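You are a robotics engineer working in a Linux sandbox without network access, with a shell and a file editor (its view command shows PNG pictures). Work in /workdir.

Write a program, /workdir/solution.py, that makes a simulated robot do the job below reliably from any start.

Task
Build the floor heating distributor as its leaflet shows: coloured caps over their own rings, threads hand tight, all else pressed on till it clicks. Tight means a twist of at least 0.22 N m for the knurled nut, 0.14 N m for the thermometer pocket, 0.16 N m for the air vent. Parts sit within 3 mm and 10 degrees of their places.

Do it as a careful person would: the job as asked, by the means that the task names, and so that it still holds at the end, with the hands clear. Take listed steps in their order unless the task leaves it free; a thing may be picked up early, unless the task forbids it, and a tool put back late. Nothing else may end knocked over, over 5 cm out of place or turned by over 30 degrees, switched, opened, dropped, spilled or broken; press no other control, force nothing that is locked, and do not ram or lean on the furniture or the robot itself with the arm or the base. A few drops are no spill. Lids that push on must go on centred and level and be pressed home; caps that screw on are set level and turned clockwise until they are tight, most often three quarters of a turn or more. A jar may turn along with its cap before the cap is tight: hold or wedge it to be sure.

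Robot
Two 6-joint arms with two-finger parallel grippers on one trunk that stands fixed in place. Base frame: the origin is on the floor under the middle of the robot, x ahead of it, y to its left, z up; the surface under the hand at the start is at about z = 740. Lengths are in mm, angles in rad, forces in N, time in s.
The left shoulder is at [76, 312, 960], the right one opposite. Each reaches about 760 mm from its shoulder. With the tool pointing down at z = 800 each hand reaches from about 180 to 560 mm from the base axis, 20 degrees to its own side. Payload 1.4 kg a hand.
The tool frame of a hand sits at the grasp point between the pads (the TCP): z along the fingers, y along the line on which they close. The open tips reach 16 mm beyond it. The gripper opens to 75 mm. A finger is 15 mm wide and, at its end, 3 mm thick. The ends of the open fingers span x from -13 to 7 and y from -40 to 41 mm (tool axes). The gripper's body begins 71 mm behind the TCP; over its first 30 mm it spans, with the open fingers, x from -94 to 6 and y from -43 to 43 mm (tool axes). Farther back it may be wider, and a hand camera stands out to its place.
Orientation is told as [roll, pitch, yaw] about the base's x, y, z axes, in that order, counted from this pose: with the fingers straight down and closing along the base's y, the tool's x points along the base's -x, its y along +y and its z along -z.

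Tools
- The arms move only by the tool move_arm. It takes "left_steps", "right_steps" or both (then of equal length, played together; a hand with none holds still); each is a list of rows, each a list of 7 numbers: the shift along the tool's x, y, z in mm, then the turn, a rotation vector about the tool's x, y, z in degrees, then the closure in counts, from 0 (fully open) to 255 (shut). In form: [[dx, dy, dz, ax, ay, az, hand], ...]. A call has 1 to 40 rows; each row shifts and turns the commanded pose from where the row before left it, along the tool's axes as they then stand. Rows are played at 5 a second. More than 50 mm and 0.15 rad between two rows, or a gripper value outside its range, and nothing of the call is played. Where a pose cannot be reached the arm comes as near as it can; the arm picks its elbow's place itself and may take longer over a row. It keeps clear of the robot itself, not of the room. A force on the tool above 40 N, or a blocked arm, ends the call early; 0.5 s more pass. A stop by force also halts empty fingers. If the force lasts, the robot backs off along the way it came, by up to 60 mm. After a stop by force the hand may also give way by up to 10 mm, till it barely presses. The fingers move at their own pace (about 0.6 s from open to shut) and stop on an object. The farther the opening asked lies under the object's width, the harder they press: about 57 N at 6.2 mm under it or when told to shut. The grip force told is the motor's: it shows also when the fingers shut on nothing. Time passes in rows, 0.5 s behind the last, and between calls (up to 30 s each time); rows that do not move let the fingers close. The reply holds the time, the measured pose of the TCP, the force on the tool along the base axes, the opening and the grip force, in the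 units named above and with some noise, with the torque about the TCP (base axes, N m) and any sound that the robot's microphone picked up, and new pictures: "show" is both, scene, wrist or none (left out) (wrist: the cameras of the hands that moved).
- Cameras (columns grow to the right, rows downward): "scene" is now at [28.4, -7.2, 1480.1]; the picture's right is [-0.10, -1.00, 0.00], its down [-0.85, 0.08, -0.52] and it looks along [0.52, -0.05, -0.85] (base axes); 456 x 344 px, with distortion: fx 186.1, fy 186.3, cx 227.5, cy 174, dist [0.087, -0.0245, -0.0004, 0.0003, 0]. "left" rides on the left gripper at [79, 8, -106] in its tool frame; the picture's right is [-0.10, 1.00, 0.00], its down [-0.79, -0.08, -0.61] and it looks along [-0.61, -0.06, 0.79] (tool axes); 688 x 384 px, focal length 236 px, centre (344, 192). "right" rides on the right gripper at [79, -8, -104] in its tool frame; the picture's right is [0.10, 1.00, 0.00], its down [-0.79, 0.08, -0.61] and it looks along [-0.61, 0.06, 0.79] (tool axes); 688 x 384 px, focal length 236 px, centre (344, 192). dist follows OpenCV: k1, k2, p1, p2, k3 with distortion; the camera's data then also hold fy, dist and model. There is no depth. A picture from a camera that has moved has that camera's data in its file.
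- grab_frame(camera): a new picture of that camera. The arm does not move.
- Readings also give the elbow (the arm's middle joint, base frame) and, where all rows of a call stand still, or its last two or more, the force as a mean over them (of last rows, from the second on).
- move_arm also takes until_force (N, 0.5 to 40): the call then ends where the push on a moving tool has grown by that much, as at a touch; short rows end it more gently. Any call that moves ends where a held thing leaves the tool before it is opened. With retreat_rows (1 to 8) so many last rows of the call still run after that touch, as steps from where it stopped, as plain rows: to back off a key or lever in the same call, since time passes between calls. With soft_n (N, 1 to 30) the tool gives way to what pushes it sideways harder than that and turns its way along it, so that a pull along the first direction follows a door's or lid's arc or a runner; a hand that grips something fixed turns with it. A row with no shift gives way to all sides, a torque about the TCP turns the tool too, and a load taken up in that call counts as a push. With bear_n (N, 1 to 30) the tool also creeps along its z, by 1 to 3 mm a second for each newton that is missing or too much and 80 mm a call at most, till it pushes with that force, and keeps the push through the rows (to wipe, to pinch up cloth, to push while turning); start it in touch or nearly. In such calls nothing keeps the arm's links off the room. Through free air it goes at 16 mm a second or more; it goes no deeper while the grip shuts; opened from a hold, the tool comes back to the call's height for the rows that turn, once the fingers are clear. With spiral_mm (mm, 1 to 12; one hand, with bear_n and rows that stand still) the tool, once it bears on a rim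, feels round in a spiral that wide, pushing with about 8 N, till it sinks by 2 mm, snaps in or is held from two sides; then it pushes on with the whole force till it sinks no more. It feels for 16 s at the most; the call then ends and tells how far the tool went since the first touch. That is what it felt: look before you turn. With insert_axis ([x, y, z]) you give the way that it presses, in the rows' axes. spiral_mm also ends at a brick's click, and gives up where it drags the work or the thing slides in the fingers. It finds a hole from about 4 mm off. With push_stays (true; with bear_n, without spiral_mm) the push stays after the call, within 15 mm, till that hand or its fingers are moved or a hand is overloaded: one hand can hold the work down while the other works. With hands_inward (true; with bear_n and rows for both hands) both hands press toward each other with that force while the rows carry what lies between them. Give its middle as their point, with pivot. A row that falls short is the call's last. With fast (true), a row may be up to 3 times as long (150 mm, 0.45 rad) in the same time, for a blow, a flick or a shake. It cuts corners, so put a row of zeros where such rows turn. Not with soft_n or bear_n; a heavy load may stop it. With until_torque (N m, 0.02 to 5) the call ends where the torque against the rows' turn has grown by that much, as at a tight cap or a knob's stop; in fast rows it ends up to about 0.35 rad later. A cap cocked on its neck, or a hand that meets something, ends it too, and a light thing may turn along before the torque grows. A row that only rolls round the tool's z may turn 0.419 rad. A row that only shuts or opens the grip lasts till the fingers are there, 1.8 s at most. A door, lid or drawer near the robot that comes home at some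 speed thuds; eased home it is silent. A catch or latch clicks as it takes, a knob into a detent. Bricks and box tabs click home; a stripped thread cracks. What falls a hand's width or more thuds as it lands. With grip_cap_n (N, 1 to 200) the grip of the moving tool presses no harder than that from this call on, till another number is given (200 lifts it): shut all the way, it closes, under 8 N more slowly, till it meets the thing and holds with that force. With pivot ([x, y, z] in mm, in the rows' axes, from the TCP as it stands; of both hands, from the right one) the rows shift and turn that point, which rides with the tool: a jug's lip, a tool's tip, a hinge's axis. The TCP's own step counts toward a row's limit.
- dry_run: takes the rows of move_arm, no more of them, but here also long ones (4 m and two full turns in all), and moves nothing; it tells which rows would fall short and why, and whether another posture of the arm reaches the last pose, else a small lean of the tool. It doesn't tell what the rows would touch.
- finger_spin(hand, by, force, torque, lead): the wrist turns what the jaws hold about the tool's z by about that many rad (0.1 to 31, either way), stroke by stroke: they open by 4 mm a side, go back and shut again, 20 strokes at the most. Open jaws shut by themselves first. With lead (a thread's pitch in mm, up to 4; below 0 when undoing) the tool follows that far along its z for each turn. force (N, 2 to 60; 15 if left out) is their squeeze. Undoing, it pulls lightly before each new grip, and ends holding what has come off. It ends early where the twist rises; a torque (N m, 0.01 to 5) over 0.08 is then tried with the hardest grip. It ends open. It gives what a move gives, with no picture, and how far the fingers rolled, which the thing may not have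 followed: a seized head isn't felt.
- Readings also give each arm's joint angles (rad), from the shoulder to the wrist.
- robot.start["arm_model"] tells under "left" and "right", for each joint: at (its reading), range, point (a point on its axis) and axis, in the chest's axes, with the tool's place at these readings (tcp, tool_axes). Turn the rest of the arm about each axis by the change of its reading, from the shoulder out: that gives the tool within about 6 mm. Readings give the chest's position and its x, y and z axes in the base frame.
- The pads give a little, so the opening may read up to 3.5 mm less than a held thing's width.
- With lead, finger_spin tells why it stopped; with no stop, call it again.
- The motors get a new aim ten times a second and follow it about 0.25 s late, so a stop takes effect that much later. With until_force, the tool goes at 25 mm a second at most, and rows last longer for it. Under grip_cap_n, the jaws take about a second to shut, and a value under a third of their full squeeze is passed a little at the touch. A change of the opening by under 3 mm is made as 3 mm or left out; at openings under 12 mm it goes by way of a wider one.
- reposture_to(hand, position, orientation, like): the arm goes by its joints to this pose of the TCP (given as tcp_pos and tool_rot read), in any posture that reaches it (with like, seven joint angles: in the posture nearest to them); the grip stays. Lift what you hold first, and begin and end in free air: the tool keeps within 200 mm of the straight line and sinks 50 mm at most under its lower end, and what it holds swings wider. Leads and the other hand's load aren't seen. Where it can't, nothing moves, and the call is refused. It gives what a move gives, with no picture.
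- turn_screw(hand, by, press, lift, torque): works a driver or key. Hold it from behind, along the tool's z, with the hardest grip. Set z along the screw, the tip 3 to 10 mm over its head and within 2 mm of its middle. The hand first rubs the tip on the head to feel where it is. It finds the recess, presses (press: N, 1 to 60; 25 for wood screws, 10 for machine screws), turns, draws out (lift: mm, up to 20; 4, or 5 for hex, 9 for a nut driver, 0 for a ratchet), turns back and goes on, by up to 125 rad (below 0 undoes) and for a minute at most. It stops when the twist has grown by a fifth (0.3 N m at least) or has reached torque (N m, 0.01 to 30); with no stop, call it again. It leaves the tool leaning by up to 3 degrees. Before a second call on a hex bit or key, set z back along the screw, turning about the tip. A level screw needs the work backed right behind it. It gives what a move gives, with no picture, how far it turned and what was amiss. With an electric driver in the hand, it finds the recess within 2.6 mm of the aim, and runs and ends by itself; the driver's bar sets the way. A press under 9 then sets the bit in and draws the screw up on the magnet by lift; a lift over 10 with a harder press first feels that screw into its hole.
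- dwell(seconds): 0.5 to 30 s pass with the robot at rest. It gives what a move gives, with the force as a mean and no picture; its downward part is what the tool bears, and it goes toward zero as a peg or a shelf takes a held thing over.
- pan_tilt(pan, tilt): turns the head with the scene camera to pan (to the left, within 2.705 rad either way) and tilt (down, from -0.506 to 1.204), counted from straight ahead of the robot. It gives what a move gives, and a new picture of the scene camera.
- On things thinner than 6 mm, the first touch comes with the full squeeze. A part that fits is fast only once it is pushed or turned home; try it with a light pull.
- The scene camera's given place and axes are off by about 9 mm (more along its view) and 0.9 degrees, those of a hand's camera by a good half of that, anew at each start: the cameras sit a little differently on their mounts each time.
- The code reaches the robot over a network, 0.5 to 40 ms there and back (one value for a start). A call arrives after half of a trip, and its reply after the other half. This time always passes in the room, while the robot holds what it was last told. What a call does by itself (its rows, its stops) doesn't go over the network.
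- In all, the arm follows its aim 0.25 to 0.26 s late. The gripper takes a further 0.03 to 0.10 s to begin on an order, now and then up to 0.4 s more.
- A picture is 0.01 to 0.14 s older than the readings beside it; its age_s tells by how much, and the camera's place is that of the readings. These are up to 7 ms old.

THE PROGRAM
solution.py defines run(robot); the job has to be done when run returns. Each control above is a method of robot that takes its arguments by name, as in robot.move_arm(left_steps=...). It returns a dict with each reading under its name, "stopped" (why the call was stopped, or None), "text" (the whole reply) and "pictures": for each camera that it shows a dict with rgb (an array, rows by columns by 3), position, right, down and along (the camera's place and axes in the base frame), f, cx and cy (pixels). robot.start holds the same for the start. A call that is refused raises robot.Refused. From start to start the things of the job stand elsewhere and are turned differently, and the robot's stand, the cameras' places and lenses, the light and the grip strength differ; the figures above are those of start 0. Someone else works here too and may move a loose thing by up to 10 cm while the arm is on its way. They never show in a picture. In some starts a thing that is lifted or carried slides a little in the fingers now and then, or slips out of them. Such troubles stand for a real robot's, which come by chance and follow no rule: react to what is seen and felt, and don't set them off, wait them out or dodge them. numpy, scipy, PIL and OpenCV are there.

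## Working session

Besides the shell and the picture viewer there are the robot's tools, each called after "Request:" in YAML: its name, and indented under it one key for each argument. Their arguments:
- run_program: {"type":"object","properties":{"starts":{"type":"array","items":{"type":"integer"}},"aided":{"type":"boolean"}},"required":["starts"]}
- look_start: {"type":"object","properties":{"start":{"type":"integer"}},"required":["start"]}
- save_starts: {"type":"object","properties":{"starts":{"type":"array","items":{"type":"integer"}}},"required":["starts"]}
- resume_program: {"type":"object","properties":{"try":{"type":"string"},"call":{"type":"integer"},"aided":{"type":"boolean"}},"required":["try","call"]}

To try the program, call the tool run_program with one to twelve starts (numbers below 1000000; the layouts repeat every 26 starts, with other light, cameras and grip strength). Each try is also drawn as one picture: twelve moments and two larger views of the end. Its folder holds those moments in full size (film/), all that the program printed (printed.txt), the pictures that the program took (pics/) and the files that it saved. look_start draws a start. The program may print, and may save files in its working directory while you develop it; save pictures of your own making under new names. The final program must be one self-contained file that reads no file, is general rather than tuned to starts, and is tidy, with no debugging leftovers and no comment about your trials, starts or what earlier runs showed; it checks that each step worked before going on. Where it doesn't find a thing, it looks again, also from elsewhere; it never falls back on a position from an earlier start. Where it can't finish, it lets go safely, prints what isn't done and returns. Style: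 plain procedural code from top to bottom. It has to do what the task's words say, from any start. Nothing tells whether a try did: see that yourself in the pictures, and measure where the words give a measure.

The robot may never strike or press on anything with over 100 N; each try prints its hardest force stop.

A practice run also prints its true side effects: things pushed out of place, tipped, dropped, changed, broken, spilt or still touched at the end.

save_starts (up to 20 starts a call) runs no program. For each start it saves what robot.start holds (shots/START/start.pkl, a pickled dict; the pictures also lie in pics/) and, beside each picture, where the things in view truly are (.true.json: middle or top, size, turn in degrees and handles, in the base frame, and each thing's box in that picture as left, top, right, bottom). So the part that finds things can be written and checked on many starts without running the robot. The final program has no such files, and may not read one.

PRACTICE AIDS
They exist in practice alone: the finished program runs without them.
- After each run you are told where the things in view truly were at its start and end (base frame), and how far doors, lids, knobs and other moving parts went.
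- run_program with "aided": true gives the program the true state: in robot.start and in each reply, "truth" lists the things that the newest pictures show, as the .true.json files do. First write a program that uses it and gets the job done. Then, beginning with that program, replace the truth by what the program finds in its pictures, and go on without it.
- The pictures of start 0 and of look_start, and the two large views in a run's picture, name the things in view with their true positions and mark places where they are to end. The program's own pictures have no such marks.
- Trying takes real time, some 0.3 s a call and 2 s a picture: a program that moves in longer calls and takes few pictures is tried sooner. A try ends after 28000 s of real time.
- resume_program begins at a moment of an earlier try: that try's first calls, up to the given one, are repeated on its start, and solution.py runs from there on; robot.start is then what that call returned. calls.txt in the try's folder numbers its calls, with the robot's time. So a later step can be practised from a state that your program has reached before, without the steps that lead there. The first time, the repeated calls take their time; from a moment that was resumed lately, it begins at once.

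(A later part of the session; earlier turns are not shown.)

View /workdir/v/a.png

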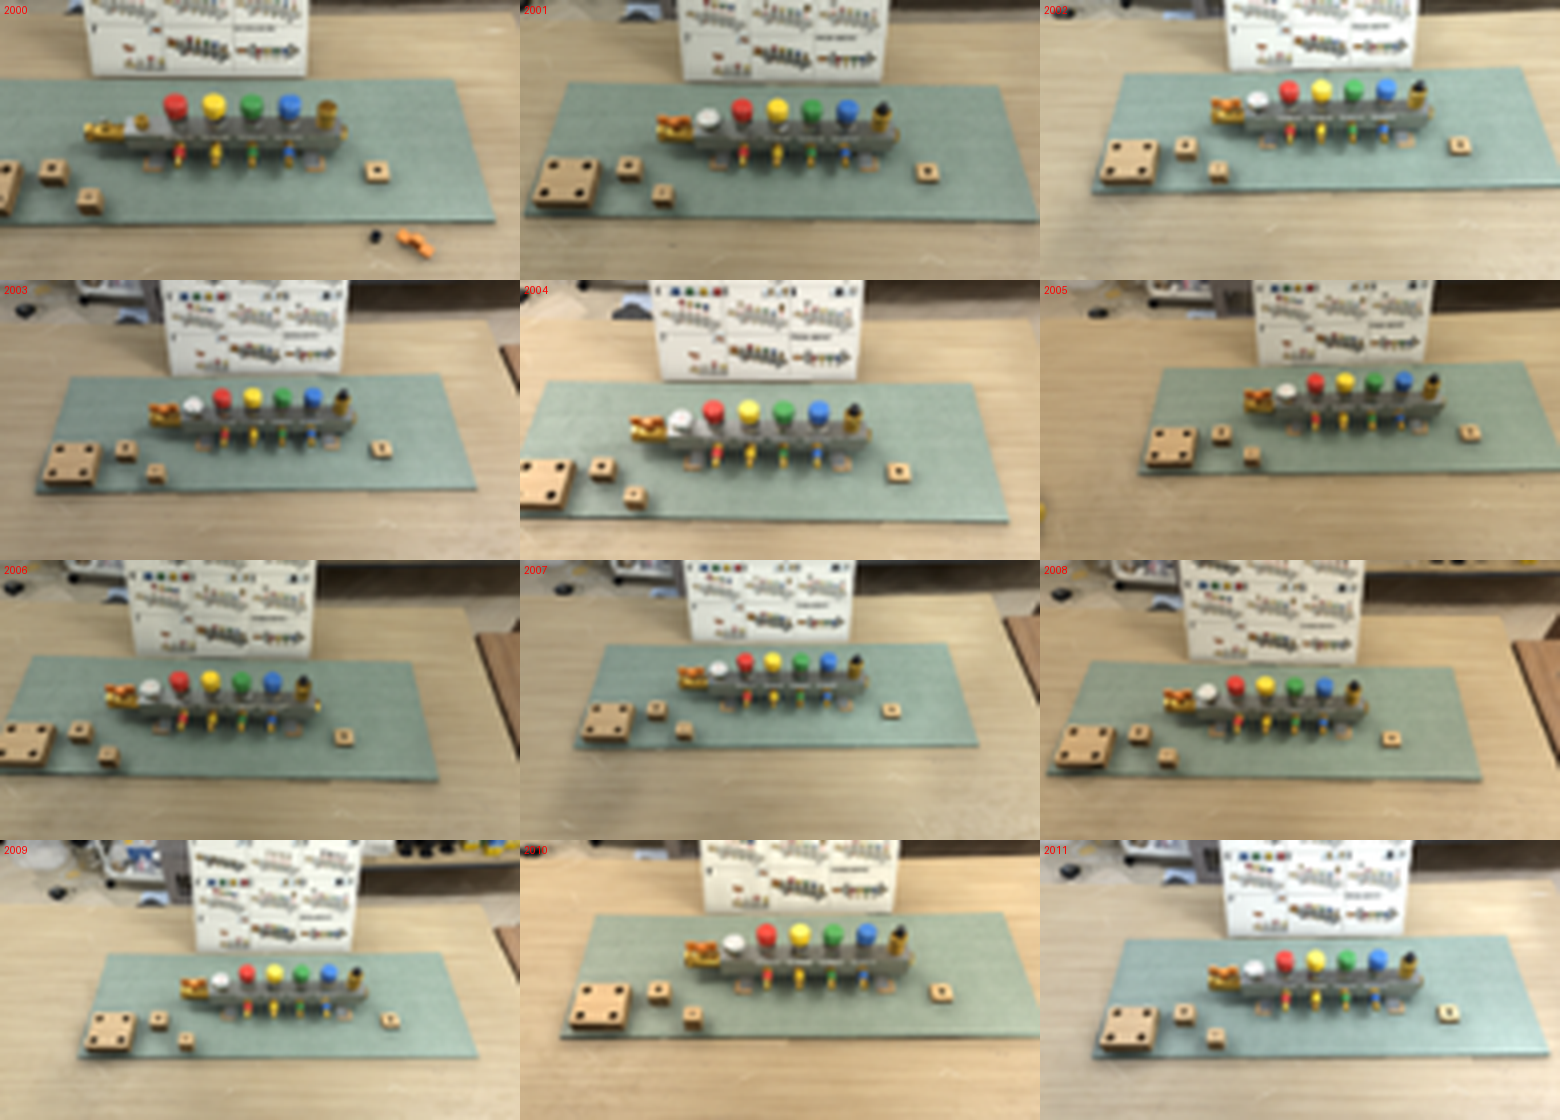

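```bash
cd /workdir; cat runs/031_start2000/printed.txt; wc -l runs/031_start2000/calls.txt; head -5 runs/031_start2000/calls.txt; wc -l src/*; cat src/a_head.py src/j_run.py | grep -v '#DBG'
```

```text
insert: the part does not go in.
insert: the part is not where it was.
nut: stopped in row 6 (left hand): the held thing left the tool; the commanded pose is now the measured one.
dial: stopped in row 9 (left hand): the held thing left the tool; the commanded pose is now the measured one.
dial: the part is not found.
dial: the part is not found.
dial: the part is not found.
Not done: dial, tip, handle.
1266 runs/031_start2000/calls.txt
1 1.1 s move_arm
2 2.5 s move_arm
3 3.5 s pan_tilt
4 8.6 s move_arm
5 8.6 s grab_frame
   145 src/a_head.py
   124 src/b_models.py
   241 src/c_arm.py
   274 src/d_see.py
   273 src/e_find.py
   261 src/f_plan.py
    92 src/g_move.py
   222 src/h_survey.py
   345 src/i_skills.py
   123 src/j_run.py
  2100 total
"""Builds the floor heating distributor of the leaflet with both arms.

Everything is worked out in the distributor's frame: the origin lies on the board under the middle
of the bar, x points away from the robot, y to its left and z up.  Lengths are in mm, angles in rad.
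A pose is a 4 x 4 matrix; a part's own z runs from its lower end to its upper end.
"""
from functools import partial
from itertools import product
from types import SimpleNamespace as Record

import cv2
import numpy as np

DEG = np.pi / 180
EX, EY, EZ = np.eye(3)


# ---------------------------------------------------------------------------------------- geometry

def spin(vector):
    return cv2.Rodrigues(np.asarray(vector, float))[0]


def spin_of(R):
    axis = np.array([R[2, 1] - R[1, 2], R[0, 2] - R[2, 0], R[1, 0] - R[0, 1]]) / 2
    sine, cosine = np.linalg.norm(axis), (np.trace(R[:3, :3]) - 1) / 2
    if cosine < -0.99:
        return cv2.Rodrigues(np.ascontiguousarray(R[:3, :3]))[0].ravel()
    return axis * np.arctan2(sine, cosine) / max(sine, 1e-12)


def frame(place=(0, 0, 0), turn=(0, 0, 0)):
    T = np.eye(4)
    T[:3, :3] = turn if np.ndim(turn) == 2 else spin(turn)
    T[:3, 3] = place
    return T


def inverse(T):
    return frame(-T[:3, :3].T @ T[:3, 3], T[:3, :3].T)


def carry(T, points):
    return np.asarray(points, float) @ T[:3, :3].T + T[:3, 3]


def nudge(x):
    return frame(x[:3], x[3:6])


def change(A, B):
    """The shift and turn from pose A to pose B, in A's axes."""
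    D = inverse(A) @ B
    return np.r_[D[:3, 3], spin_of(D)]


def unit(v):
    v = np.asarray(v, float)
    return v / (np.linalg.norm(v, axis=-1, keepdims=True) + 1e-12)


def length(v):
    return np.linalg.norm(v, axis=-1)


def angle(a, b):
    return np.arccos(np.clip(unit(a) @ unit(b), -1, 1))


def shifted(T, by):
    return frame(by) @ T


def turned(T, about, turn):
    return frame(about, turn) @ frame(-np.asarray(about, float)) @ T


def raised(T, by):
    return shifted(T, (0, 0, by))


# ------------------------------------------------------------------- solids made of convex pieces

def lathe(stuff, profile, T=np.eye(4), sides=20):
    """A turned body from its (radius, height) profile; with few sides, a prism over these flats."""
    a = (np.arange(sides) + 0.5) * 2 * np.pi / sides
    grow = 1.006 if sides > 8 else 1 / np.cos(np.pi / sides)
    rings = [carry(T, np.c_[grow * r * np.cos(a), grow * r * np.sin(a), np.full(sides, h)]) for r, h in profile]
    return [(stuff, rings[k], rings[k + 1]) for k in range(len(rings) - 1) if profile[k + 1][1] > profile[k][1]]


def block(stuff, x0, x1, y0, y1, z0, z1, T=np.eye(4)):
    low, high = (carry(T, [[x0, y0, z], [x1, y0, z], [x1, y1, z], [x0, y1, z]]) for z in (z0, z1))
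    return [(stuff, low, high)]


def bore(radius, T):
    """The mouth of a hole that opens along the z of T."""
    return lathe('bore', [(radius, -0.05), (radius, 0.05)], T)


def moved(pieces, T):
    return [(stuff, carry(T, low), carry(T, high)) for stuff, low, high in pieces]


def solid(pieces):
    """Faces, edges and bounding balls of a list of (stuff, lower ring, upper ring)."""
    planes, balls, ends, faces, stuffs = [], [], [], [], []
    for stuff, low, high in pieces:
        n = len(low)
        nxt = np.roll(np.arange(n), -1)
        middle = (low.mean(0) + high.mean(0)) / 2
        normals = unit(np.vstack([np.cross(low[nxt] + high[nxt] - low - high, high + high[nxt] - low - low[nxt])]
                                 + [np.cross(ring - ring.mean(0), ring[nxt] - ring.mean(0)).sum(0)
                                    for ring in (high, low)]))
        at = np.vstack([low, high[0], low[0]])
        normals *= np.sign(((at - middle) * normals).sum(1))[:, None]
        planes.append(np.c_[normals, (normals * at).sum(1)])
        balls.append([*middle, length(np.vstack([low, high]) - middle).max()])
        side, top, bottom = normals[:n], np.tile(normals[n], (n, 1)), np.tile(normals[n + 1], (n, 1))
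        edges = [(high, high[nxt], top, side), (low, low[nxt], bottom, side), (low[nxt], high[nxt], side, side[nxt])]
        for a, b, one, other in edges[:1] if stuff == 'bore' else edges:
            ends.append(np.stack([a, b], 1))
            faces.append(np.stack([one, other], 1))
            stuffs += [stuff] * n
    faces = np.vstack(faces)
    return Record(pieces=pieces, planes=planes, balls=np.array(balls), ends=np.vstack(ends), faces=faces,
                  stuff=np.array(stuffs), sharp=(faces[:, 0] * faces[:, 1]).sum(1) < 0.75)


def hidden(shape, points, eye, slack=0.25):
    """Which of the points the shape hides from the eye."""
    out = np.zeros(len(points), bool)
    rays, centres = eye - points, shape.balls[:, :3]
    square = (rays * rays).sum(1)[:, None] + 1e-9
    ahead = rays @ centres.T - (rays * points).sum(1)[:, None]
    t = np.clip(ahead / square, 0, 1)
    apart = (points * points).sum(1)[:, None] - 2 * points @ centres.T + (centres * centres).sum(1)
    near = apart - 2 * t * ahead + t * t * square < (shape.balls[:, 3] + 1) ** 2
    for k in np.flatnonzero(near.any(0)):
        i, planes = np.flatnonzero(near[:, k] & ~out), shape.planes[k]
        rate = rays[i] @ planes[:, :3].T + 1e-9
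        t = (planes[:, 3] - slack - points[i] @ planes[:, :3].T) / rate
        out[i[np.where(rate < 0, t, 0).max(1) < np.where(rate > 0, t, 1).min(1)]] = True
    return out


# ---------------------------------------------------------------------------------------- the job

DIRECT = 1.6  # the cost up to which a part is brought to its seat without a thought of setting it down on the way


def best_plan(job, seat):
    """The plan for the loose part that is brought to the seat most easily, or for one that is in its way."""
    plans = [new_plan(job, part, seat) for part in job.parts if part.kind is seat.kind and part.pose is not None and not part.seat]
    if not plans:
        raise Trouble('the part is not found')
    costs = [choose_grasp(job, plan).cost for plan in plans]
    if min(costs) > DIRECT:
        for plan in plans:
            add_detours(job, plan)
        costs = [choose_grasp(job, plan).cost for plan in plans]
    if min(costs) < np.inf:
        return plans[np.argmin(costs)]
    places = np.array([seat.pose[:3, 3]] + [plan.part.pose[:3, 3] for plan in plans])
    others = [(length(part.pose[:3, 3] - places).min(), part) for part in job.parts if part.pose is not None and not part.seat]
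    for distance, other in sorted(others, key=lambda item: item[0]):
        if distance < 160 and other.kind is not seat.kind and other.cleared < 2:
            plan = new_plan(job, other, next(own for own in job.seats if own.kind is other.kind and not own.done))
            add_detours(job, plan)
            if choose_grasp(job, plan).cost < np.inf:
                other.cleared += 1
                return plan
    for plan in plans:
        doubt_place(job, plan.part)
    raise Trouble('the part cannot be taken')


def advance(job, seat):
    """Does the next thing that the seat needs."""
    holder = next((arm for arm in job.arms if arm.part), None)
    if holder:
        holder.makeshift |= job.plan.seat is not seat
        deliver(job, holder, job.plan)
    elif job.lost_at is not None:
        place, job.lost_at = job.lost_at, None
        search(job, place)
    elif seat.part:
        (screw_in if seat.twist else press_again)(job, seat)
    else:
        job.plan = best_plan(job, seat)
        take(job, job.plan)


def recover(job):
    """After a trouble: notes a part that has left the fingers, lets go of one that is in its seat, and lifts the hands."""
    for arm in job.arms:
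        if arm.part and arm.width < 0.5 * arm.span:
            lose(job, arm.part, tool_pose(arm)[:3, 3])
        if not arm.parked:
            try:
                if arm.part and not arm.part.seat:
                    rise(job, arm)
                else:
                    let_go(job, arm, arm.part and arm.part.seat.pose)
            except Trouble as trouble:
                print(f'While lifting the {arm.name} hand: {trouble}.')


def fill(job, seat):
    """Works on the seat till it is done; tells whether that came about."""
    job.searches, job.clicked = 0, False
    for _ in range(30):
        try:
            advance(job, seat)
        except Trouble as trouble:
            print(f'{seat.kind.name}: {trouble}.')
            recover(job)
            if job.lost_at is None and any(part.kind is seat.kind for part in missing(job)):
                job.lost_at = seat.pose[:3, 3] - 150 * EX
        if seat.done:
            seat.part.pose = seat.pose
        if seat.done or job.searches >= 4:
            break
    return seat.done


def clear_hands(job):
    """Sets down what a hand still holds and parks both arms."""
    for arm in job.arms * 3:
        try:
            if arm.part:
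                arm.makeshift = True
                deliver(job, arm, job.plan)
            if not arm.part:
                park(job, arm)
        except Trouble:
            recover(job)


def new_job(robot):
    seats = leaflet()
    parts = [Record(kind=seat.kind, pose=None, arm=None, seat=None, known=False, failed=[], cleared=0) for seat in seats]
    job = Record(robot=robot, arms=[new_arm('left', 1), new_arm('right', -1)], seats=seats, parts=parts, plan=None,
                 lost_at=None, searches=0, empty_spots=[], clicked=False, grey=np.zeros(3))
    take_readings(job, robot.start)
    for arm in job.arms:
        arm.command = arm.read
    return job


def run(robot):
    job = new_job(robot)
    try:
        views = get_to_know(job)
        search(job, np.array([-200.0, 0, 10]), views)
        del views
        for seat in job.seats:
            if not fill(job, seat):
                break
    except Trouble as trouble:
        print(f'Stopped: {trouble}.')
    clear_hands(job)
    left = [seat.kind.name for seat in job.seats if not seat.done]
    print('Not done: ' + ', '.join(left) + '.' if left else 'The distributor is built.')
```

```bash
cd /workdir; cat src/i_skills.py | grep -v '#DBG'
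```

```text
# ------------------------------------------------------------------------ taking and setting down

def close_on(job, arm, tool, width):
    """Comes down with open jaws to this pose of the tool and shuts them on something of this width."""
    aim = steer(job, arm, tool, (14, 5, 0))
    if length((tool_pose(arm) - tool)[:3, 3]) > 1.5 and not held_up(arm, tool):
        glide(job, arm, aim)
    if held_up(arm, tool) or length((tool_pose(arm) - tool)[:3, 3]) > 5:
        raise Trouble('the fingers are held up')
    play(job, arm, [0])
    check_grip(arm, width)


def check_grip(arm, width):
    if abs(arm.width + 1.2 - width) > 4:
        raise Trouble(f'the jaws closed to {arm.width:.0f} mm on a part of {width:.0f} mm')


def approach(job, plan):
    """Brings a hand over the part and looks at it, till the best grasp lies right below; tells that grasp."""
    grasp = choose_grasp(job, plan)
    for looks in range(5):
        if grasp.cost == np.inf:
            raise Trouble('the part cannot be taken')
        arm = grasp.arm
        reach(job, arm, raised(grasp.tool, HOVER), grasp.opening)
        if looks < 4:
            see_again(job, arm, plan.part)
            grasp = choose_grasp(job, plan, near=grasp)
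        if grasp.cost < np.inf and grasp.arm is arm and abs(grasp.opening - arm.width) < 3:
            step = change(tool_pose(arm), raised(grasp.tool, HOVER))
            if length(step[:3]) < 11 and length(step[3:]) < 0.22:
                break
    return grasp


def take(job, plan):
    """Picks the part up from where it lies."""
    part, grasp = plan.part, approach(job, plan)
    arm = grasp.arm
    arm.opening = grasp.opening
    part.failed.append(grasp.tool)
    try:
        glide(job, arm, raised(grasp.tool, HOVER - 8), rest=0)
        close_on(job, arm, grasp.tool, grasp.width)
    except Trouble:
        if len(part.failed) % 3 == 0:
            doubt_place(job, part)
        raise
    miss = change(grasp.tool, tool_pose(arm))
    arm.hold = arm.grasped = nudge(-miss * (1, 0, 1, 0, 1, 0)) @ inverse(grasp.tool) @ part.pose
    arm.part, arm.span, arm.makeshift, arm.sagged = part, grasp.width, grasp.makeshift, []
    arm.taken_from, part.arm, part.pose = (tool_pose(arm), part.pose), arm, None
    rise(job, arm)
    part.failed.pop()
    see_hold(arm, look(job, arm), (0, 15, 30, -15) if part.kind.name == 'pocket' else (0,))


def let_go(job, arm, pose=None):
    """Opens the jaws and lifts the hand; a part that it held stays in this pose."""
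    if arm.part:
        arm.part.arm, arm.part.pose, arm.part = None, pose, None
    play(job, arm, [arm.opening])
    rise(job, arm)


def set_down(job, arm, tool, pose):
    """Lets go of the held part with the tool in one pose, so that it rests in the other, unless it has slid on the way."""
    part, kind = arm.part, arm.part.kind
    reach(job, arm, raised(tool, HOVER - 12))
    if not see_hold(arm, look(job, arm)):
        floor, lowest = (carry(T, kind.corners)[:, 2].min() for T in (pose, tool @ arm.hold))
        glide(job, arm, raised(steer(job, arm, raised(tool, max(floor - lowest, 0)), (10, 3)), -1), pace=2)
        let_go(job, arm, shifted(pose, (middle(kind, held_pose(arm)) - middle(kind, pose)) * (1, 1, 0)))
        part.known = not arm.makeshift
        see_again(job, arm, part)


# --------------------------------------------------------------------------------- filling a seat

# Where a part feels for its way in, one after another: mm beyond the seat's axis as the hand sees it, and to the left.
AIMS = ((0, 0), (-1, 0), (0.6, 0), (-0.4, 1.3), (-0.4, -1.3), (2.2, 0), (-2.4, 0), (1, 1.8), (1, -1.8), (3.8, 0))


def axis_of(job, view, seat):
    """Where the seat's mouth is seen: on the part that bears it, if there is one."""
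    mouth = np.r_[seat.pose[:2, 3], seat.mouth]
    bases = [other.part for other in job.seats if other.done and other.pose[1, 3] == seat.pose[1, 3]][:1]
    for base in bases:
        mark, pose = seen_at(job, [view], base.kind, base.seat.pose, (0.4, 0.4, 1, 0.008, 0.008, 0.2), base)
        if mark > LIKELY:
            return np.r_[carry(pose @ inverse(base.seat.pose), mouth)[:2], seat.mouth]
    return mouth


def feel_down(job, arm, seat, aim):
    """Lowers the held part from its seat's mouth, where aim has the tool, as long as it follows; tells whether it went in."""
    stop = seat.pose[2, 3] + seat.loose
    for height in np.maximum(np.arange(seat.mouth - 6, stop - 7, -6), stop - 2):
        glide(job, arm, raised(aim, height - seat.mouth), pace=2)
        x, y, z = held_pose(arm)[:3, 3] - (*seat.pose[:2, 3], 0)
        if z > height + 3.6 or np.hypot(x, y) > 4:
            break
    return z < seat.mouth - 2.8 and np.hypot(x, y) < 4


def wriggle(job, arm, seat):
    """Works a part that has begun to go in down to its stop; tells whether it got there, or a push fit well on its way."""
    pose = held_pose(arm)
    tool = frame((*seat.pose[:2, 3], pose[2, 3]), spin(np.cross(pose[:3, 2], EZ)) @ pose[:3, :3]) @ inverse(arm.hold)
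    stop, pad = seat.pose[2, 3] + seat.loose, carry(tool, PADS[0][0])
    turns = [T for T in (turned(tool, seat.pose[:3, 3], a * DEG * EZ) for a in (0, 4, 0, -4, 0, 0)) if room(arm, T) > 0]
    play(job, arm, [q for T in turns for q in [pushing(arm, T, pad, 6)] * 2])
    glide(job, arm, raised(tool, stop - 1 - pose[2, 3]), pace=5)
    x, y, z = held_pose(arm)[:3, 3] - (*seat.pose[:2, 3], 0)
    return z < (seat.mouth - 5 if seat.clicks else stop + 2.5) and np.hypot(x, y) < 6


def put_in(job, arm, seat, pose):
    """Brings the held part to its seat and feels for the way in; tells whether it is in."""
    def tool_at(place):
        return frame(place, pose[:3, :3]) @ inverse(arm.hold)

    reach(job, arm, tool_at((*pose[:2, 3], seat.clear + 12)))
    job.clicked, seat.fast, seat.presses, seat.turned = False, False, 0, 0
    for along, across in AIMS:
        view = look(job, arm)
        if see_hold(arm, view):
            return False
        tool, mouth, foot_point = tool_pose(arm), axis_of(job, view, seat), arm.hold[:3, 3]
        away = np.r_[unit(tool[:2, 2] - tool[:2, 0]), 0]
        along += 2.5 * (0.25 + tool[2, 0])  # a leaning hand is pushed ahead as the part touches
        if seat.clear > seat.mouth and held_pose(arm)[2, 3] > seat.clear:
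            steer(job, arm, tool_at(mouth), (seat.clear - seat.mouth + 4,), foot_point)
        aim = steer(job, arm, tool_at(mouth + along * away + across * np.cross(EZ, away)), (8, 4.5, 2.5), foot_point)
        if feel_down(job, arm, seat, aim):
            if held_pose(arm)[2, 3] < seat.pose[2, 3] + seat.loose + 1 or wriggle(job, arm, seat):
                return True
        pushed_aside = length((held_pose(arm) - seat.pose)[:2, 3]) > 6
        glide(job, arm, raised(aim, 4), pace=4, rest=0)
        glide(job, arm, raised(tool_at(mouth), seat.clear - seat.mouth + 12))
        if pushed_aside:  # and so turned in the fingers
            break
    arm.makeshift = True
    raise Trouble('the part does not go in')


def push(job, arm, tool, point, forces):
    """Pushes down with one force after another till something clicks; tells whether the part gave way."""
    free = motor_joints(arm, tool)[0]
    for force in forces:
        aim, backlash = pushing(arm, tool, point, force), np.clip(arm.q - free, -0.04, 0.04) * (1, 1, 1, 0, 0, 0)
        stop = play(job, arm, swing(arm, aim_of(arm), aim + backlash * (force > 10), 14), rest=2, expected=('blocked', 'force'))
        gave_way = length(arm.q - free) > 0.02 + 0.6 * length(aim - free)
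        if stop or gave_way or job.clicked or arm.force[2] > 36:
            break
    return gave_way


def press_home(job, arm, seat, tool):
    """Presses the gripped part on till it clicks, lets go and looks at it.

    Where pressing brings no click time and again, a light pull tells whether the part is fast already."""
    point = np.r_[seat.pose[:2, 3], carry(tool, PADS[0][0])[2]]
    eased = raised(tool, min(seat.pose[2, 3] + seat.loose - (tool @ arm.hold)[2, 3], 0))
    seat.presses += 1
    gave_way = push(job, arm, tool, point, (5, 10, 15, 19, 23, 27, 31, 35, 39, 43) if seat.clicks else (6,))
    play(job, arm, swing(arm, aim_of(arm), motor_joints(arm, eased)[0], 18))
    if not gave_way and not job.clicked:
        seat.fast |= not seat.clicks or seat.presses >= 3 and not push(job, arm, tool, point, (-5,))
    let_go(job, arm, seat.pose)
    seat.fast, job.clicked = seat.fast or job.clicked, False
    seat.done = check_seat(job, arm, seat) < 3 and seat.fast


def check_seat(job, arm, seat):
    """Looks at the part in its seat; tells how far it stands above its place.

    Where no picture shows it, a part that has clicked home or turned tight is taken to be in its place."""
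    for views in (lambda: [look(job, arm)], lambda: inspect(job, middle(seat.kind, seat.pose), 2)):
        views = views()
        mark, pose = seen_in_seat(job, views, seat, (0, 4.5), (1, 1, 2, 0.02, 0.02, 0.3)) if views else (0, None)
        if mark > LIKELY - 0.1:
            return pose[2, 3] - seat.pose[2, 3]
    if seat.fast and (seat.clicks or seat.twist):
        return 0
    lose(job, seat.part, seat.pose[:3, 3])
    raise Trouble('the part is not in its seat')


def deliver(job, arm, plan):
    """Puts the held part into its seat if it is held well for that, and else down where it can be taken better."""
    seat, part = plan.seat, plan.part
    cost, pose = (np.inf, None) if arm.makeshift else choose_seating(arm, plan)
    if cost > DIRECT and plan.spots is None:
        add_detours(job, plan)
    other_cost, *place = (np.inf,) if plan.spots is None else choose_place(arm, plan)
    if other_cost < cost:
        plan.lying[length(plan.spots[:, :2] - place[1][:2, 3]) < 40] += 0.5
        set_down(job, arm, *place)
    elif cost == np.inf:
        set_down(job, arm, *arm.taken_from)
    elif put_in(job, arm, seat, pose):
        part.seat, seat.part = seat, part
        if seat.twist:
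            let_go(job, arm, raised(seat.pose, seat.loose))
            check_seat(job, arm, seat)
        else:
            press_home(job, arm, seat, frame((*seat.pose[:2, 3], held_pose(arm)[2, 3]), pose[:3, :3]) @ inverse(arm.hold))


def grip_in_seat(job, arm, seat, tool, width, opening):
    arm.opening = opening
    reach(job, arm, raised(tool, HOVER - 10), opening)
    check_seat(job, arm, seat)
    reach(job, arm, raised(tool, HOVER - 10))
    try:
        close_on(job, arm, tool, width)
    except Trouble:
        if arm.width < width - 6:
            lose(job, seat.part, seat.pose[:3, 3])
        raise


def press_again(job, seat):
    """Takes a new and steep hold of a part that sits in its seat, and presses it home."""
    holds, heights, offers = holds_of(seat.kind), height_map(job, (seat.part,)), []
    for arm in job.arms:
        k, tools, cost = seatings(arm, heights, seat, holds.tool, holds.width, holds.opening)
        offers += [(c + holds.cost[j] + 2 * (1 + T[2, 2]), arm, j, T) for c, j, T in zip(cost, k, tools) if c < np.inf]
    if not offers:
        raise Trouble('the seat is out of reach')
    _, arm, k, tool = min(offers, key=lambda offer: offer[0])
    grip_in_seat(job, arm, seat, raised(tool, seat.loose), holds.width[k], holds.opening[k])
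    arm.hold = inverse(tool) @ seat.pose
    press_home(job, arm, seat, raised(tool, seat.loose))


# ---------------------------------------------------------------------------------------- threads

RESERVE = 10 * DEG  # of a stroke, for the last twist


def choose_stroke(job, seat):
    """The arm and hold that turn the part farthest at a time: the tool's pose at no turn, and the stroke's ends."""
    holds, heights, best = holds_of(seat.kind), height_map(job, (seat.part,)), Record(gain=-np.inf)
    turns = np.arange(-110, 111, 5) * DEG
    spun = seat.pose @ np.array([frame(turn=a * EZ) for a in turns])
    upright = (holds.tool[:, 2, 2] < -0.25) & (holds.tool[:, 2, 0] <= 0) & (abs(holds.tool[:, 2, 1]) < 0.01)
    for arm, k in product(job.arms, np.flatnonzero(upright)):
        cost = awkwardness(arm, heights, spun @ holds.tool[k], holds.width[k], holds.opening[k], 10)
        for steps in range(32, 4, -1):
            worst = np.lib.stride_tricks.sliding_window_view(cost, steps + 1).max(1)
            stroke = steps * 5 * DEG - RESERVE
            flats = 60 * DEG if seat.kind.name == 'pocket' and stroke > 59 * DEG else 0
            stroke = flats * int(stroke / flats + 0.01) if flats else stroke
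            gain = np.log(stroke) - worst.min() - holds.cost[k] + 0.3 * bool(flats)
            if gain > best.gain:
                start = turns[worst.argmin() + steps]
                best = Record(gain=gain, arm=arm, tool=seat.pose @ holds.tool[k], width=holds.width[k], opening=holds.opening[k],
                              start=start, end=start - stroke, flats=flats)
    if best.gain == -np.inf:
        raise Trouble('the seat is out of reach')
    return best


def turn_of(arm):
    """How far the tool, with level jaws, is turned about the upright."""
    jaw = tool_pose(arm)[:3, 1]
    return np.arctan2(-jaw[0], jaw[1])


def twist_on(arm, seat):
    """The torque with which the part in the seat resists a clockwise turn."""
    lever = (tool_pose(arm) - seat.pose)[:3, 3] @ foot(arm)[:3, :3]
    return arm.torque[2] + np.cross(lever, arm.force)[2] / 1000


def screw_in(job, seat):
    """Turns the part in the seat clockwise, stroke by stroke, till it is tight."""
    stroke, axis = choose_stroke(job, seat), seat.pose[:3, 3]
    arm, point, firm = stroke.arm, carry(stroke.tool, PADS[0][0]), 1.6 * seat.twist + 0.07

    def arc(a, b, pace, force=0):
        turns = np.linspace(a, b, int(np.ceil(abs(b - a) / (pace * DEG) + 0.01)) + 1)[1:]
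        return [pushing(arm, turned(stroke.tool, axis, turn * EZ), np.r_[axis[:2], point[2]], force) for turn in turns]

    def tightness():
        """Twists on by degrees; tells 2 if the part then resists with far more than what is asked, 1 for a good deal more."""
        start, twists = turn_of(arm), []
        for turn in start - RESERVE * np.array([0.06, 0.12, 0.18, 0.26, 0.36, 0.5, 0.65, 0.8, 1]):
            play(job, arm, arc(turn, turn, 8), rest=2)
            twists.append(twist_on(arm, seat))
            if twists[-1] > firm:
                break
        play(job, arm, arc(turn_of(arm), turn_of(arm), 8), rest=0)
        return 2 if twists[-1] > firm else int(np.median(twists[-3:]) > seat.twist + 0.08)

    def grip_anew():
        """Opens the jaws, turns back to the stroke's start and shuts them; tells how far that squeezed them off the part."""
        here, start = turn_of(arm), stroke.start
        if stroke.flats:
            start = here + stroke.flats * np.floor((start + 4 * DEG - here) / stroke.flats)
        back = arc(here, start, 8)
        play(job, arm, [*arc(here, here, 8), arm.opening, *back, back[-1], 0], rest=0)
        return length(carry(tool_pose(arm) - turned(stroke.tool, axis, start * EZ), PADS[0][0]))

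    grip_in_seat(job, arm, seat, turned(stroke.tool, axis, (stroke.start + stroke.end) / 2 * EZ), stroke.width, stroke.opening)
    tight = 0
    for _ in range(int(1800 * DEG / (stroke.start - stroke.end)) + 3):
        start = turn_of(arm)
        slow = np.clip(start - (960 * DEG - seat.turned), stroke.end, start)
        quick, gentle = arc(start, slow, 8, 2), arc(slow, stroke.end, 2.5, 2)
        for leg in [quick + gentle[:5], *(gentle[k:k + 5] for k in range(5, len(gentle), 5))]:
            stop = play(job, arm, leg, rest=0, expected=('torque',), until_torque=0.25)
            if stop or twist_on(arm, seat) > firm:
                break
        seat.turned += start - turn_of(arm)
        if stop or tight or twist_on(arm, seat) > seat.twist:
            tight += int(twist_on(arm, seat) > firm) + tightness()
        if tight >= 2:
            break
        while grip_anew() > 7.5 and stroke.start - stroke.end > 55 * DEG:
            stroke.start, stroke.flats = stroke.start - 15 * DEG, 0
        check_grip(arm, stroke.width)
    let_go(job, arm)
    seat.fast = tight > 0
    seat.done = check_seat(job, arm, seat) < 2.2 and seat.fast
```

```bash
cd /workdir; cat src/g_move.py src/f_plan.py | grep -v '#DBG'
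```

```text
# ----------------------------------------------------------------------------------- getting about

HOVER = 40
PARK = (250, 480, 980, 0, 0)
MIDWAY = (360, 260, 980, 0, 20)


def posture(arm, x, y, z, heading, tilt):
    """Joint angles for a pose that is told in the robot's base frame, for the left arm and in degrees."""
    return joints_for(arm.side, leaning((x, y * arm.side, z), heading * arm.side * DEG, tilt * DEG))[0]


def lifted(arm, T, level):
    """The pose over this one at the level, drawn back toward the shoulder as far as the reach demands."""
    back = np.r_[unit((shoulder_of(arm) - T[:3, 3])[:2]), 0]
    poses = np.array([shifted(T, max(level - T[2, 3], 0) * (EZ + slope * back)) for slope in (0, 0.15, 0.3, 0.5, -0.3, 0.8)])
    return poses[np.argmax(leeway(arm, poses) > -0.02)]


def route(arm, heights, start, goal, opening):
    """Joint angles along a free way up, across and down, with the change of the jaws' opening; None if there is none."""
    points, widths = HAND, (arm.width, max(arm.width, opening or 0), opening or arm.width)
    if arm.part:
        points = np.vstack([HAND, np.pad(carry(arm.hold, arm.part.kind.corners), ((0, 0), (0, 2)))]).astype(np.float32)
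    far = length((goal - start)[:2, 3]) > 60
    for level in (0, 80, 110, 140, 170, 200, 240):
        up, over = lifted(arm, start, level), lifted(arm, goal, level)
        ends = [motor_joints(arm, T)[0] for T in (up, over)]
        legs = [straight(up, start, 6), [up, *(true_pose(arm, q) for q in swing(arm, *ends, 10))], straight(over, goal, 6)]
        rising, across, sinking = (headroom(heights, np.array(leg), width, width, points) for leg, width in zip(legs, widths))
        lowest = headroom(np.zeros((1, *MAP_SIZE), np.float32), np.array(legs[1]), widths[1], widths[1], points)[0].min()
        if (across[1].min() > (18 if far else 8) and (lowest > 72 or not far)
                and all(leg[0].min() > min(leg[0][-1], 4) - 0.5 for leg in (rising, sinking))
                and leeway(arm, np.array(legs[1])).min() > min(leeway(arm, np.array([start, goal])).min(), 0) - 0.03):
            return [*(line(arm, start, up, 22) if level > start[2, 3] else []), *([opening] if opening else []),
                    *swing(arm, *ends, 35), *(line(arm, over, goal, 18) if level > goal[2, 3] else [])]
    return None


def travel(job, arm, goal, opening=None):
    """Brings the tool to the goal, over all that stands on the table."""
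    arm.local, arm.parked = np.eye(4), False
    heights, start = height_map(job), true_pose(arm, aim_of(arm))
    ways = [route(arm, heights, start, goal, opening)]
    if ways[0] is None:
        midway = true_pose(arm, posture(arm, *MIDWAY))
        ways = [route(arm, heights, start, midway, None), route(arm, heights, midway, goal, opening)]
    if any(way is None for way in ways):
        raise Trouble('there is no free way')
    play(job, arm, sum(ways, []), rest=2)
    miss = change(arm.command, arm.read)
    astray = length(miss[:3]) > 6 or length(miss[3:]) > 0.04
    arm.command = arm.command @ nudge(miss * (1 if astray else 0.25))
    if astray:
        glide(job, arm, goal)


def park(job, arm):
    if not arm.parked:
        travel(job, arm, true_pose(arm, posture(arm, *PARK)), None if arm.part else OPEN)
        arm.parked = True


def reach(job, arm, goal, opening=None):
    """Travels to the goal once the other arm is out of the way."""
    park(job, job.arms[arm is job.arms[0]])
    travel(job, arm, goal, opening)


def held_up(arm, goal):
    return tool_pose(arm)[2, 3] > goal[2, 3] + 2 and arm.force[2] > 8


def steer(job, arm, goal, rises, point=(0, 0, 0)):
    """Comes down over the goal in steps; tells the pose to command for the tool's point to get there though the arm trails."""
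    aim = goal
    for rise in rises:
        glide(job, arm, raised(aim, rise), pace=8)
        if held_up(arm, raised(goal, rise)):
            break
        aim = shifted(aim, 0.6 * (carry(raised(goal, rise), point) - carry(tool_pose(arm), point)))
    return aim


def rise(job, arm, by=HOVER, pace=12):
    """Lifts the tool straight up, as far as the arm can."""
    start = true_pose(arm, aim_of(arm))
    heights = [height for height in np.linspace(by, 0, 9) if room(arm, raised(start, height)) > -0.02]
    glide(job, arm, raised(start, max(heights, default=0)), pace)


# ------------------------------------------------------------------------- where the hand has room

CELL, MAP_CORNER, MAP_SIZE = 2.0, np.array([-720.0, -900.0]), (500, 900)


def hand_points():
    """Points on the hand's skin: x, y, z in the tool's axes, and how y grows with the held width and the opening."""
    points = []
    sections = np.array([(16, 3, -4, 1.2), *FINGER, (-70, 9, -62, 26)])[::-1]
    for z in (16, 13, 8, 2, -4, -11, -18, -25, -32, -39, -46, -54, -62):
        near, thick = (np.interp(z, sections[:, 0], column) for column in sections.T[1::2])
        for x in (near, np.interp(z, (-54, 13, 16), (-94, -7, -4))):
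            for side in (1, -1):
                points += [(x, 0, z, side / 2, 0), (x, side * thick, z, 0, side / 2)]
                points += [(x, side * thick / 2, z, side / 4, side / 4)] if thick > 7 else []
    profile = [(x, -69) for x in np.linspace(-96, 9, 8)] + [(-96, -54), *product((-96, 9), (-86, -103))]
    points += [(x, y, z, 0, 0) for x, z in profile for y in np.linspace(-52, 52, 9)]
    points += [(x, y, z, 0, 0) for x, z in ((-85, -135), (-85, -175), (30, -104), (50, -102)) for y in (-24, -8, 8, 24)]
    camera = frame((79.3, 0, -106.3), -37.7 * DEG * EY)
    return np.array(points + [(*carry(camera, (x, y, z)), 0, 0) for x in (-15, 0, 15) for z in (-18, 7)
                              for y in (-24, -8, 8, 24)], np.float32)


HAND = hand_points()


def height_map(job, but=()):
    """How high things stand on the table: grown by a little, and by a good margin."""
    pieces = FIXTURE.pieces + block('leaflet', 160, 300, -900, 900, 0, 400) + block('cloth', -420, 160, 630, 900, 0, 115)
    for part in job.parts:
        if part.pose is not None and not any(part is other for other in but):
            pieces = pieces + moved(part.kind.shape.pieces, part.pose)
    heights = np.full(MAP_SIZE, TABLE, np.float32)
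    for corners in sorted((np.vstack(piece[1:]) for piece in pieces), key=lambda corners: corners[:, 2].max()):
        cells = ((corners[:, 1::-1] - MAP_CORNER[::-1]) / CELL * 8).round().astype(np.int32)
        cv2.fillConvexPoly(heights, cv2.convexHull(cells), float(corners[:, 2].max()), shift=3)
    return np.stack([cv2.dilate(heights, cv2.getStructuringElement(cv2.MORPH_ELLIPSE, (size, size))) for size in (3, 9)])


def headroom(heights, tools, width, opening, points=HAND):
    """For each pose of the tool, how far the hand stays above each of the two height maps."""
    jaw = tools[:, :3, 1:2]
    axes = np.concatenate([tools[:, :3, :3], jaw * np.reshape(width, (-1, 1, 1)), jaw * np.reshape(opening, (-1, 1, 1))], 2)
    places = (axes.reshape(-1, 5).astype(np.float32) @ points.T).reshape(len(tools), 3, len(points))
    places += tools[:, :3, 3:].astype(np.float32)
    i, j = (np.clip((places[:, k] - np.float32(MAP_CORNER[k] - CELL / 2)) / CELL, 0, MAP_SIZE[k] - 1).astype(np.int32)
            for k in (0, 1))
    cells = i * MAP_SIZE[1] + j
    return [(places[:, 2] - layer.take(cells)).min(1) for layer in heights]


def leeway(arm, tools):
    """For each pose of the tool, how far the arm stays from its joints' ends and, at 200 mm a rad, from the trunk."""
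    tools = inverse(foot(arm)) @ tools
    q, bend = joints_for(arm.side, tools)
    read = q - arm.errors[:6]
    left = np.minimum(np.minimum(q, read) - JOINT_LOW, JOINT_HIGH - np.maximum(q, read)).min(1) - 0.04
    left = np.minimum(left, (bend - max(arm.errors[2], 0) - 0.32) / 2)
    skin = np.array([(*WRIST, 1), (79, 8 * arm.side, -106, 1), (-44, 0, -100, 1), (0, 0, 0, 1)])
    heading, pitch = -arm.side * q[:, 0], q[:, 1:4].sum(1)
    x, y, z = (tools[:, :3] @ skin.T).transpose(1, 2, 0)
    last = (np.sin(pitch) * np.cos(heading), np.sin(pitch) * np.sin(heading), np.cos(pitch))
    x, y, z = (np.vstack([c, c[0] - 74 * along]) for c, along in zip((x, y, z), last))
    box = np.hypot(np.maximum(x - 187, 0), np.maximum(z - 866, 0))
    post = np.hypot(np.maximum(np.hypot(x - 60, y - 300 * arm.side) - 83, 0), np.maximum(z - 958, 0))
    apart = np.minimum(box, post) - np.array([[20], [16], [62], [30], [45]]) - 12
    return np.minimum(left, apart.min(0) / 200)


def awkwardness(arm, heights, tools, width, opening, lift):
    """A cost for coming down to each pose of the tool from so much higher; infinite where that can't be done."""
    width, opening = np.broadcast_to(width, len(tools)), np.broadcast_to(opening, len(tools))
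    left = leeway(arm, tools)
    ok = np.flatnonzero(left > 0)
    left[ok] = np.minimum(left[ok], leeway(arm, frame(lift * EZ) @ tools[ok]))
    ok, cost = np.flatnonzero(left > 0), np.full(len(tools), np.inf)
    for batch in np.split(ok, np.arange(1500, len(ok), 1500)):
        near, wide = headroom(heights, tools[batch], width[batch], opening[batch])
        cost[batch] = np.where(near > 1.5, 0.12 * np.maximum(5 - near, 0) + 0.35 * (wide < 1), np.inf)
    return cost + 1.5 * np.maximum(0.2 - left, 0) + 1.2 * abs(tools[:, 2, 1]) + 0.15 * (1 + tools[:, 2, 2])


# ------------------------------------------------------------------------ how parts can be held

# Where the jaws may take a part: a point, the axis of the part along which they close, width, opening and a cost.
ROUND_GRIPS = {
    'insert': [(39.5, EY, 13.2, 32, 0), (12, EY, 14.6, 34, 0.2), (30, EZ, 60, 73, 0.5)],
    'nut': [(11.5, EY, 34, 47, 0), (7, EY, 34, 47, 0.05)],
    **{colour: [(12.5, EY, 36, 49, 0), (9, EY, 36, 49, 0.05)] for colour in COLOURS},
    'pocket': [(35, EY, 24, 38, 0), (38.5, EY, 24, 38, 0.1), (15, EY, 11.2, 36, 0.3), (21, EZ, 42, 55, 0.3)],
    'dial': [(37.5, EY, 41.4, 54, 0), (18, EY, 5.4, 52, 0.3)],
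    'vent': [(37, EY, 31.6, 45, 0), (33, EZ, 66, 75, 0.6)],
    'tip': [(10.5, EY, 16.6, 30, 0), (8, EY, 16.6, 30, 0.02), (5.5, EY, 16.6, 30, 0.1)]}
GRIPS = {name: [(height * EZ, *rest) for height, *rest in grips] for name, grips in ROUND_GRIPS.items()}
GRIPS['handle'] = [(14 * EZ, EY, 59.4, 73, 0), (9 * EZ, EX, 17.6, 31, 0.1), ((0, 22, 13.9), EZ, 20.2, 36, 0.3),
                   ((0, 26, 13.9), EZ, 20.2, 36, 0.4)]
PADS = (((-1, 0, 9), 0), ((-1, 0, 12), 0.15))  # points of the pads in the tool's axes, with a cost
# In tight places: shifts of the hand along the tool's x and z, and by how much less the jaws open.
SQUEEZES = [(x, z, less) for x in (-4.5, 0, 3) for z in (0, -2.5) for less in (0, 5)]
PITCHES = sorted({*range(0, 360, 6), *range(51, 360, 90)})
# The tilts in which a part may be set down, with a cost for those in which it may roll or topple.
PLACINGS = {'insert': {0: 0.1, 81: 0.4}, 'pocket': {75: 0.05, 90: 0, 180: 0.1}, 'dial': {60: 0.2, 90: 0.4, 180: 0},
            'vent': {90: 0.2}, 'handle': {0: 0, 90: 0}, **{name: {0: 0, 90: 0.7, 180: 0} for name in ('nut', 'tip', *COLOURS)}}
TIPPING = 0.02  # the cost of each degree by which a part tips into its rest


def inside(shape, points, margin):
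    return any(((points @ planes[:, :3].T - planes[:, 3]).max(1) < margin).any() for planes in shape.planes)


def holds_of(kind):
    """All ways to hold the kind of part: the tool's pose in the part's axes, width, opening and cost."""
    if kind.holds is None:
        rows, inner = [], HAND[HAND[:, 3] ** 2 == 0.25]
        for n, ((point, jaw, width, opening, cost), (pad, extra)) in enumerate(product(GRIPS[kind.name], PADS)):
            for sign, pitch in product((1, -1) if jaw[2] else (1,), [0] if jaw[2] and kind.name != 'handle' else PITCHES):
                tool = frame(point, sign * np.cross(EY, jaw) * np.pi / 2) @ leaning((0, 0, 0), 0, pitch * DEG) @ frame(-np.array(pad))
                if not inside(kind.shape, carry(tool, inner[:, :3] + inner[:, 3:4] * (width + 5) * EY), 1.2):
                    rows.append((tool, width, opening, cost + extra, n))
        kind.holds = Record(**dict(zip(('tool', 'width', 'opening', 'cost', 'grip'), map(np.array, zip(*rows)))))
    return kind.holds


def spins_of(kind, step):
    """The turns about its own axis that leave a part as it is."""
    return np.array([frame(turn=a * DEG * EZ) for a in range(0, 360, 180 if kind.name == 'handle' else step)])


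def pairings(poses, spins, tools, slant):
    """Those poses of a part, spins and holds that bring the fingers down on it with the jaws about level."""
    spun = poses[:, None] @ spins
    down, jaw = (spun[:, :, 2, :3] @ tools[:, :3, k].T for k in (2, 1))
    i, j, k = np.nonzero((down < -0.42) & (abs(jaw) < slant))
    return i, k, spun[i, j] @ tools[k]


def seatings(arm, heights, seat, tools, width, opening):
    """The ways to bring a part that is held in one of these ways to its seat: hold, tool's pose and cost."""
    _, k, poses = pairings(raised(seat.pose, seat.loose * (seat.twist > 0))[None], spins_of(seat.kind, 5), tools, 0.2)
    k, poses = k[poses[:, 2, 0] < 0], poses[poses[:, 2, 0] < 0]
    lift = seat.clear + 5 - seat.pose[2, 3] - seat.loose
    cost = awkwardness(arm, heights, poses, np.take(width, k), np.take(opening, k), lift)
    cost += 5 * np.maximum(0.08 - leeway(arm, frame(lift * EZ) @ poses), 0)  # an outstretched arm aims badly
    away = unit(seat.pose[:2, 3] - shoulder_of(arm)[:2])
    return k, poses, cost + 0.6 * abs(poses[:, :2, 1] @ away) + 0.8 * seat.clicks * (1 + poses[:, 2, 2])


def free_spots(kind, heights):
    """Places on the board and the table where the part has room to lie."""
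    flat = ((heights[0] <= 0) & (heights[1] == cv2.erode(heights[0], np.ones((5, 5))))).astype(np.uint8)
    x, y = (np.indices(MAP_SIZE).T * CELL + MAP_CORNER).T
    space = cv2.distanceTransform(flat, cv2.DIST_L2, 3) * CELL * ((x > BENCH[0] + 65) & (x < -60) & (abs(y) < 520))
    spots = []
    while space.max() > 0.8 * kind.reach and len(spots) < 70:
        at = np.unravel_index(np.minimum(space, 90).argmax(), MAP_SIZE)
        spots.append((x[at], y[at], heights[0][at], space[at]))
        cv2.circle(space, at[::-1], int(52 / CELL), 0, -1)
    return np.array(spots).reshape(-1, 4)


def rests_of(kind):
    """The poses in which the part may be set down on a floor at the origin, and their costs."""
    rests = [(resting(kind, (100, 0), yaw * DEG, tilt * DEG), cost) for tilt, cost in PLACINGS[kind.name].items()
             for yaw in range(0, 360 if tilt % 180 else 180 if kind.name == 'handle' else 1, 15)]
    return np.array([shifted(pose, -100 * EX) for pose, _ in rests]), np.array([cost for _, cost in rests])


def slants_of(kind):
    """By how many degrees the part may be off its rest when it is let go."""
    return (0, -6, 6, -12, 12) if kind.height <= 24 else (0,)


def new_plan(job, part, seat, but=()):
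    """What it costs to get the part to its seat, from each way in which each arm can hold it."""
    plan = Record(part=part, seat=seat, heights=height_map(job, (part, *but)), spots=None)
    holds = holds_of(part.kind)
    plan.held = np.full((2, len(holds.cost)), np.inf)
    for arm, costs in zip(job.arms, plan.held):
        k, _, cost = seatings(arm, plan.heights, seat, holds.tool, holds.width, holds.opening)
        np.minimum.at(costs, k, cost)
    return plan


def add_detours(job, plan):
    """Extends the plan by setting the part down and taking it anew, as often as that helps."""
    kind, holds = plan.part.kind, holds_of(plan.part.kind)
    plan.spots, (plan.rests, extra) = free_spots(kind, plan.heights), rests_of(kind)
    i, k, tools = pairings(plan.rests, spins_of(kind, 15), holds.tool, 0.2)
    clear = headroom(np.zeros((1, *MAP_SIZE), np.float32), tools, holds.width[k], holds.opening[k], HAND[::3])[0] > -5
    i, k, tools, links = i[clear], k[clear], tools[clear], [np.zeros((3, 0))]
    for n, spot in enumerate(plan.spots):
        for a, arm in enumerate(job.arms):
            if length(spot[:2] - shoulder_of(arm)[:2]) < 620:
                cost = awkwardness(arm, plan.heights, frame(spot[:3]) @ tools, holds.width[k], holds.opening[k], 40)
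                links.append(np.array([n * len(extra) + i, a * len(holds.cost) + k, cost])[:, cost < np.inf])
    rest, hold, cost = np.hstack(links)
    rest, hold = rest.astype(int), hold.astype(int)
    setting = (1 + extra + 0.008 * np.maximum(70 - plan.spots[:, 3:], 0)).ravel()
    slant = 16.2 * np.array([unlike(holds.tool, tool) for tool in holds.tool])
    tipping = np.where((holds.grip[:, None] == holds.grip) & (slant < max(slants_of(kind)) + 1), TIPPING * slant, np.inf)
    for _ in range(6):
        lying, placing = np.full(len(setting), np.inf), np.full(plan.held.size, np.inf)
        np.minimum.at(lying, rest, setting[rest] + cost + (holds.cost + plan.held).ravel()[hold])
        np.minimum.at(placing, hold, cost + lying[rest])
        plan.held = np.minimum(plan.held, (placing.reshape(2, 1, -1) + tipping).min(2))
    plan.lying = lying.reshape(-1, len(extra))


def unlike(poses, pose):
    """How differently the poses are turned than this one, in units of about 16 degrees."""
    return length((poses - pose)[:, :3, :3].reshape(-1, 9)) / 0.4


def choose_grasp(job, plan, near=None):
    """The best way to take the part from where it lies; one close to the grasp named as near is preferred."""
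    holds, best = holds_of(plan.part.kind), Record(cost=np.inf, awkward=np.inf)
    _, k, tools = pairings(plan.part.pose[None], spins_of(plan.part.kind, 5), holds.tool, 0.55)
    for (x, z, less), (arm, held) in product([(0, 0, 0), *SQUEEZES], zip(job.arms, plan.held)):
        makeshift = bool(x or z or less)
        if makeshift and (plan.spots is None or best.awkward < 0.9 and not best.makeshift):
            break
        ok = held[k] < np.inf
        j, poses = k[ok], tools[ok] @ frame((x, 0, z))
        awkward = awkwardness(arm, plan.heights, poses, holds.width[j], holds.opening[j] - less, 40)
        cost = awkward + holds.cost[j] + held[j] + 0.5 * makeshift + 0.03 * (abs(x) + less - 2 * z)
        cost += 0.15 * abs(poses[:, :2, 1] @ unit(plan.part.pose[:2, 3] - shoulder_of(arm)[:2]))
        for failed in plan.part.failed:
            cost += 0.7 * np.exp(-unlike(poses, failed))
        if near:
            cost += 0.3 * np.minimum(unlike(poses, near.tool) + (arm is not near.arm), 1)
        if len(cost) and cost.min() < best.cost:
            n = cost.argmin()
            best = Record(cost=cost[n], awkward=awkward[n], makeshift=makeshift, arm=arm, tool=poses[n],
                          width=holds.width[j[n]], opening=holds.opening[j[n]] - less)
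    return best


def choose_seating(arm, plan):
    """The cost and the part's pose at the seat, for the part as the arm now holds it."""
    _, tools, cost = seatings(arm, plan.heights, plan.seat, inverse(arm.hold)[None], [arm.span], [arm.opening])
    return (cost.min(), tools[cost.argmin()] @ arm.hold) if len(cost) else (np.inf, None)


def choose_place(arm, plan):
    """Where to set down the part as the arm now holds it: the cost, the tool's pose and the pose in which it then rests."""
    kind, best, here = plan.part.kind, (np.inf, None, None), tool_pose(arm)
    for slant in slants_of(kind):
        hold = turned(arm.hold, PADS[0][0], slant * DEG * EY)
        i, _, tools = pairings(plan.rests, spins_of(kind, 5), inverse(hold)[None], 0.5)
        rests = tools @ hold
        tools[:, 2, 3] -= ((tools @ arm.hold)[:, 2] @ np.c_[kind.corners, np.ones(len(kind.corners))].T).min(1)
        for spot, lying in zip(plan.spots, np.minimum(plan.lying, 50)):
            cost = lying[i] + TIPPING * abs(slant) + length(spot[:2] - here[:2, 3]) / 3000
            ok = np.flatnonzero(cost < best[0])
            cost = cost[ok] + awkwardness(arm, plan.heights, frame(spot[:3]) @ tools[ok], arm.span, arm.opening, 40)
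            if len(ok) and cost.min() < best[0]:
                n = ok[cost.argmin()]
                best = cost.min(), shifted(tools[n], spot[:3]), shifted(rests[n], spot[:3])
    return best
```

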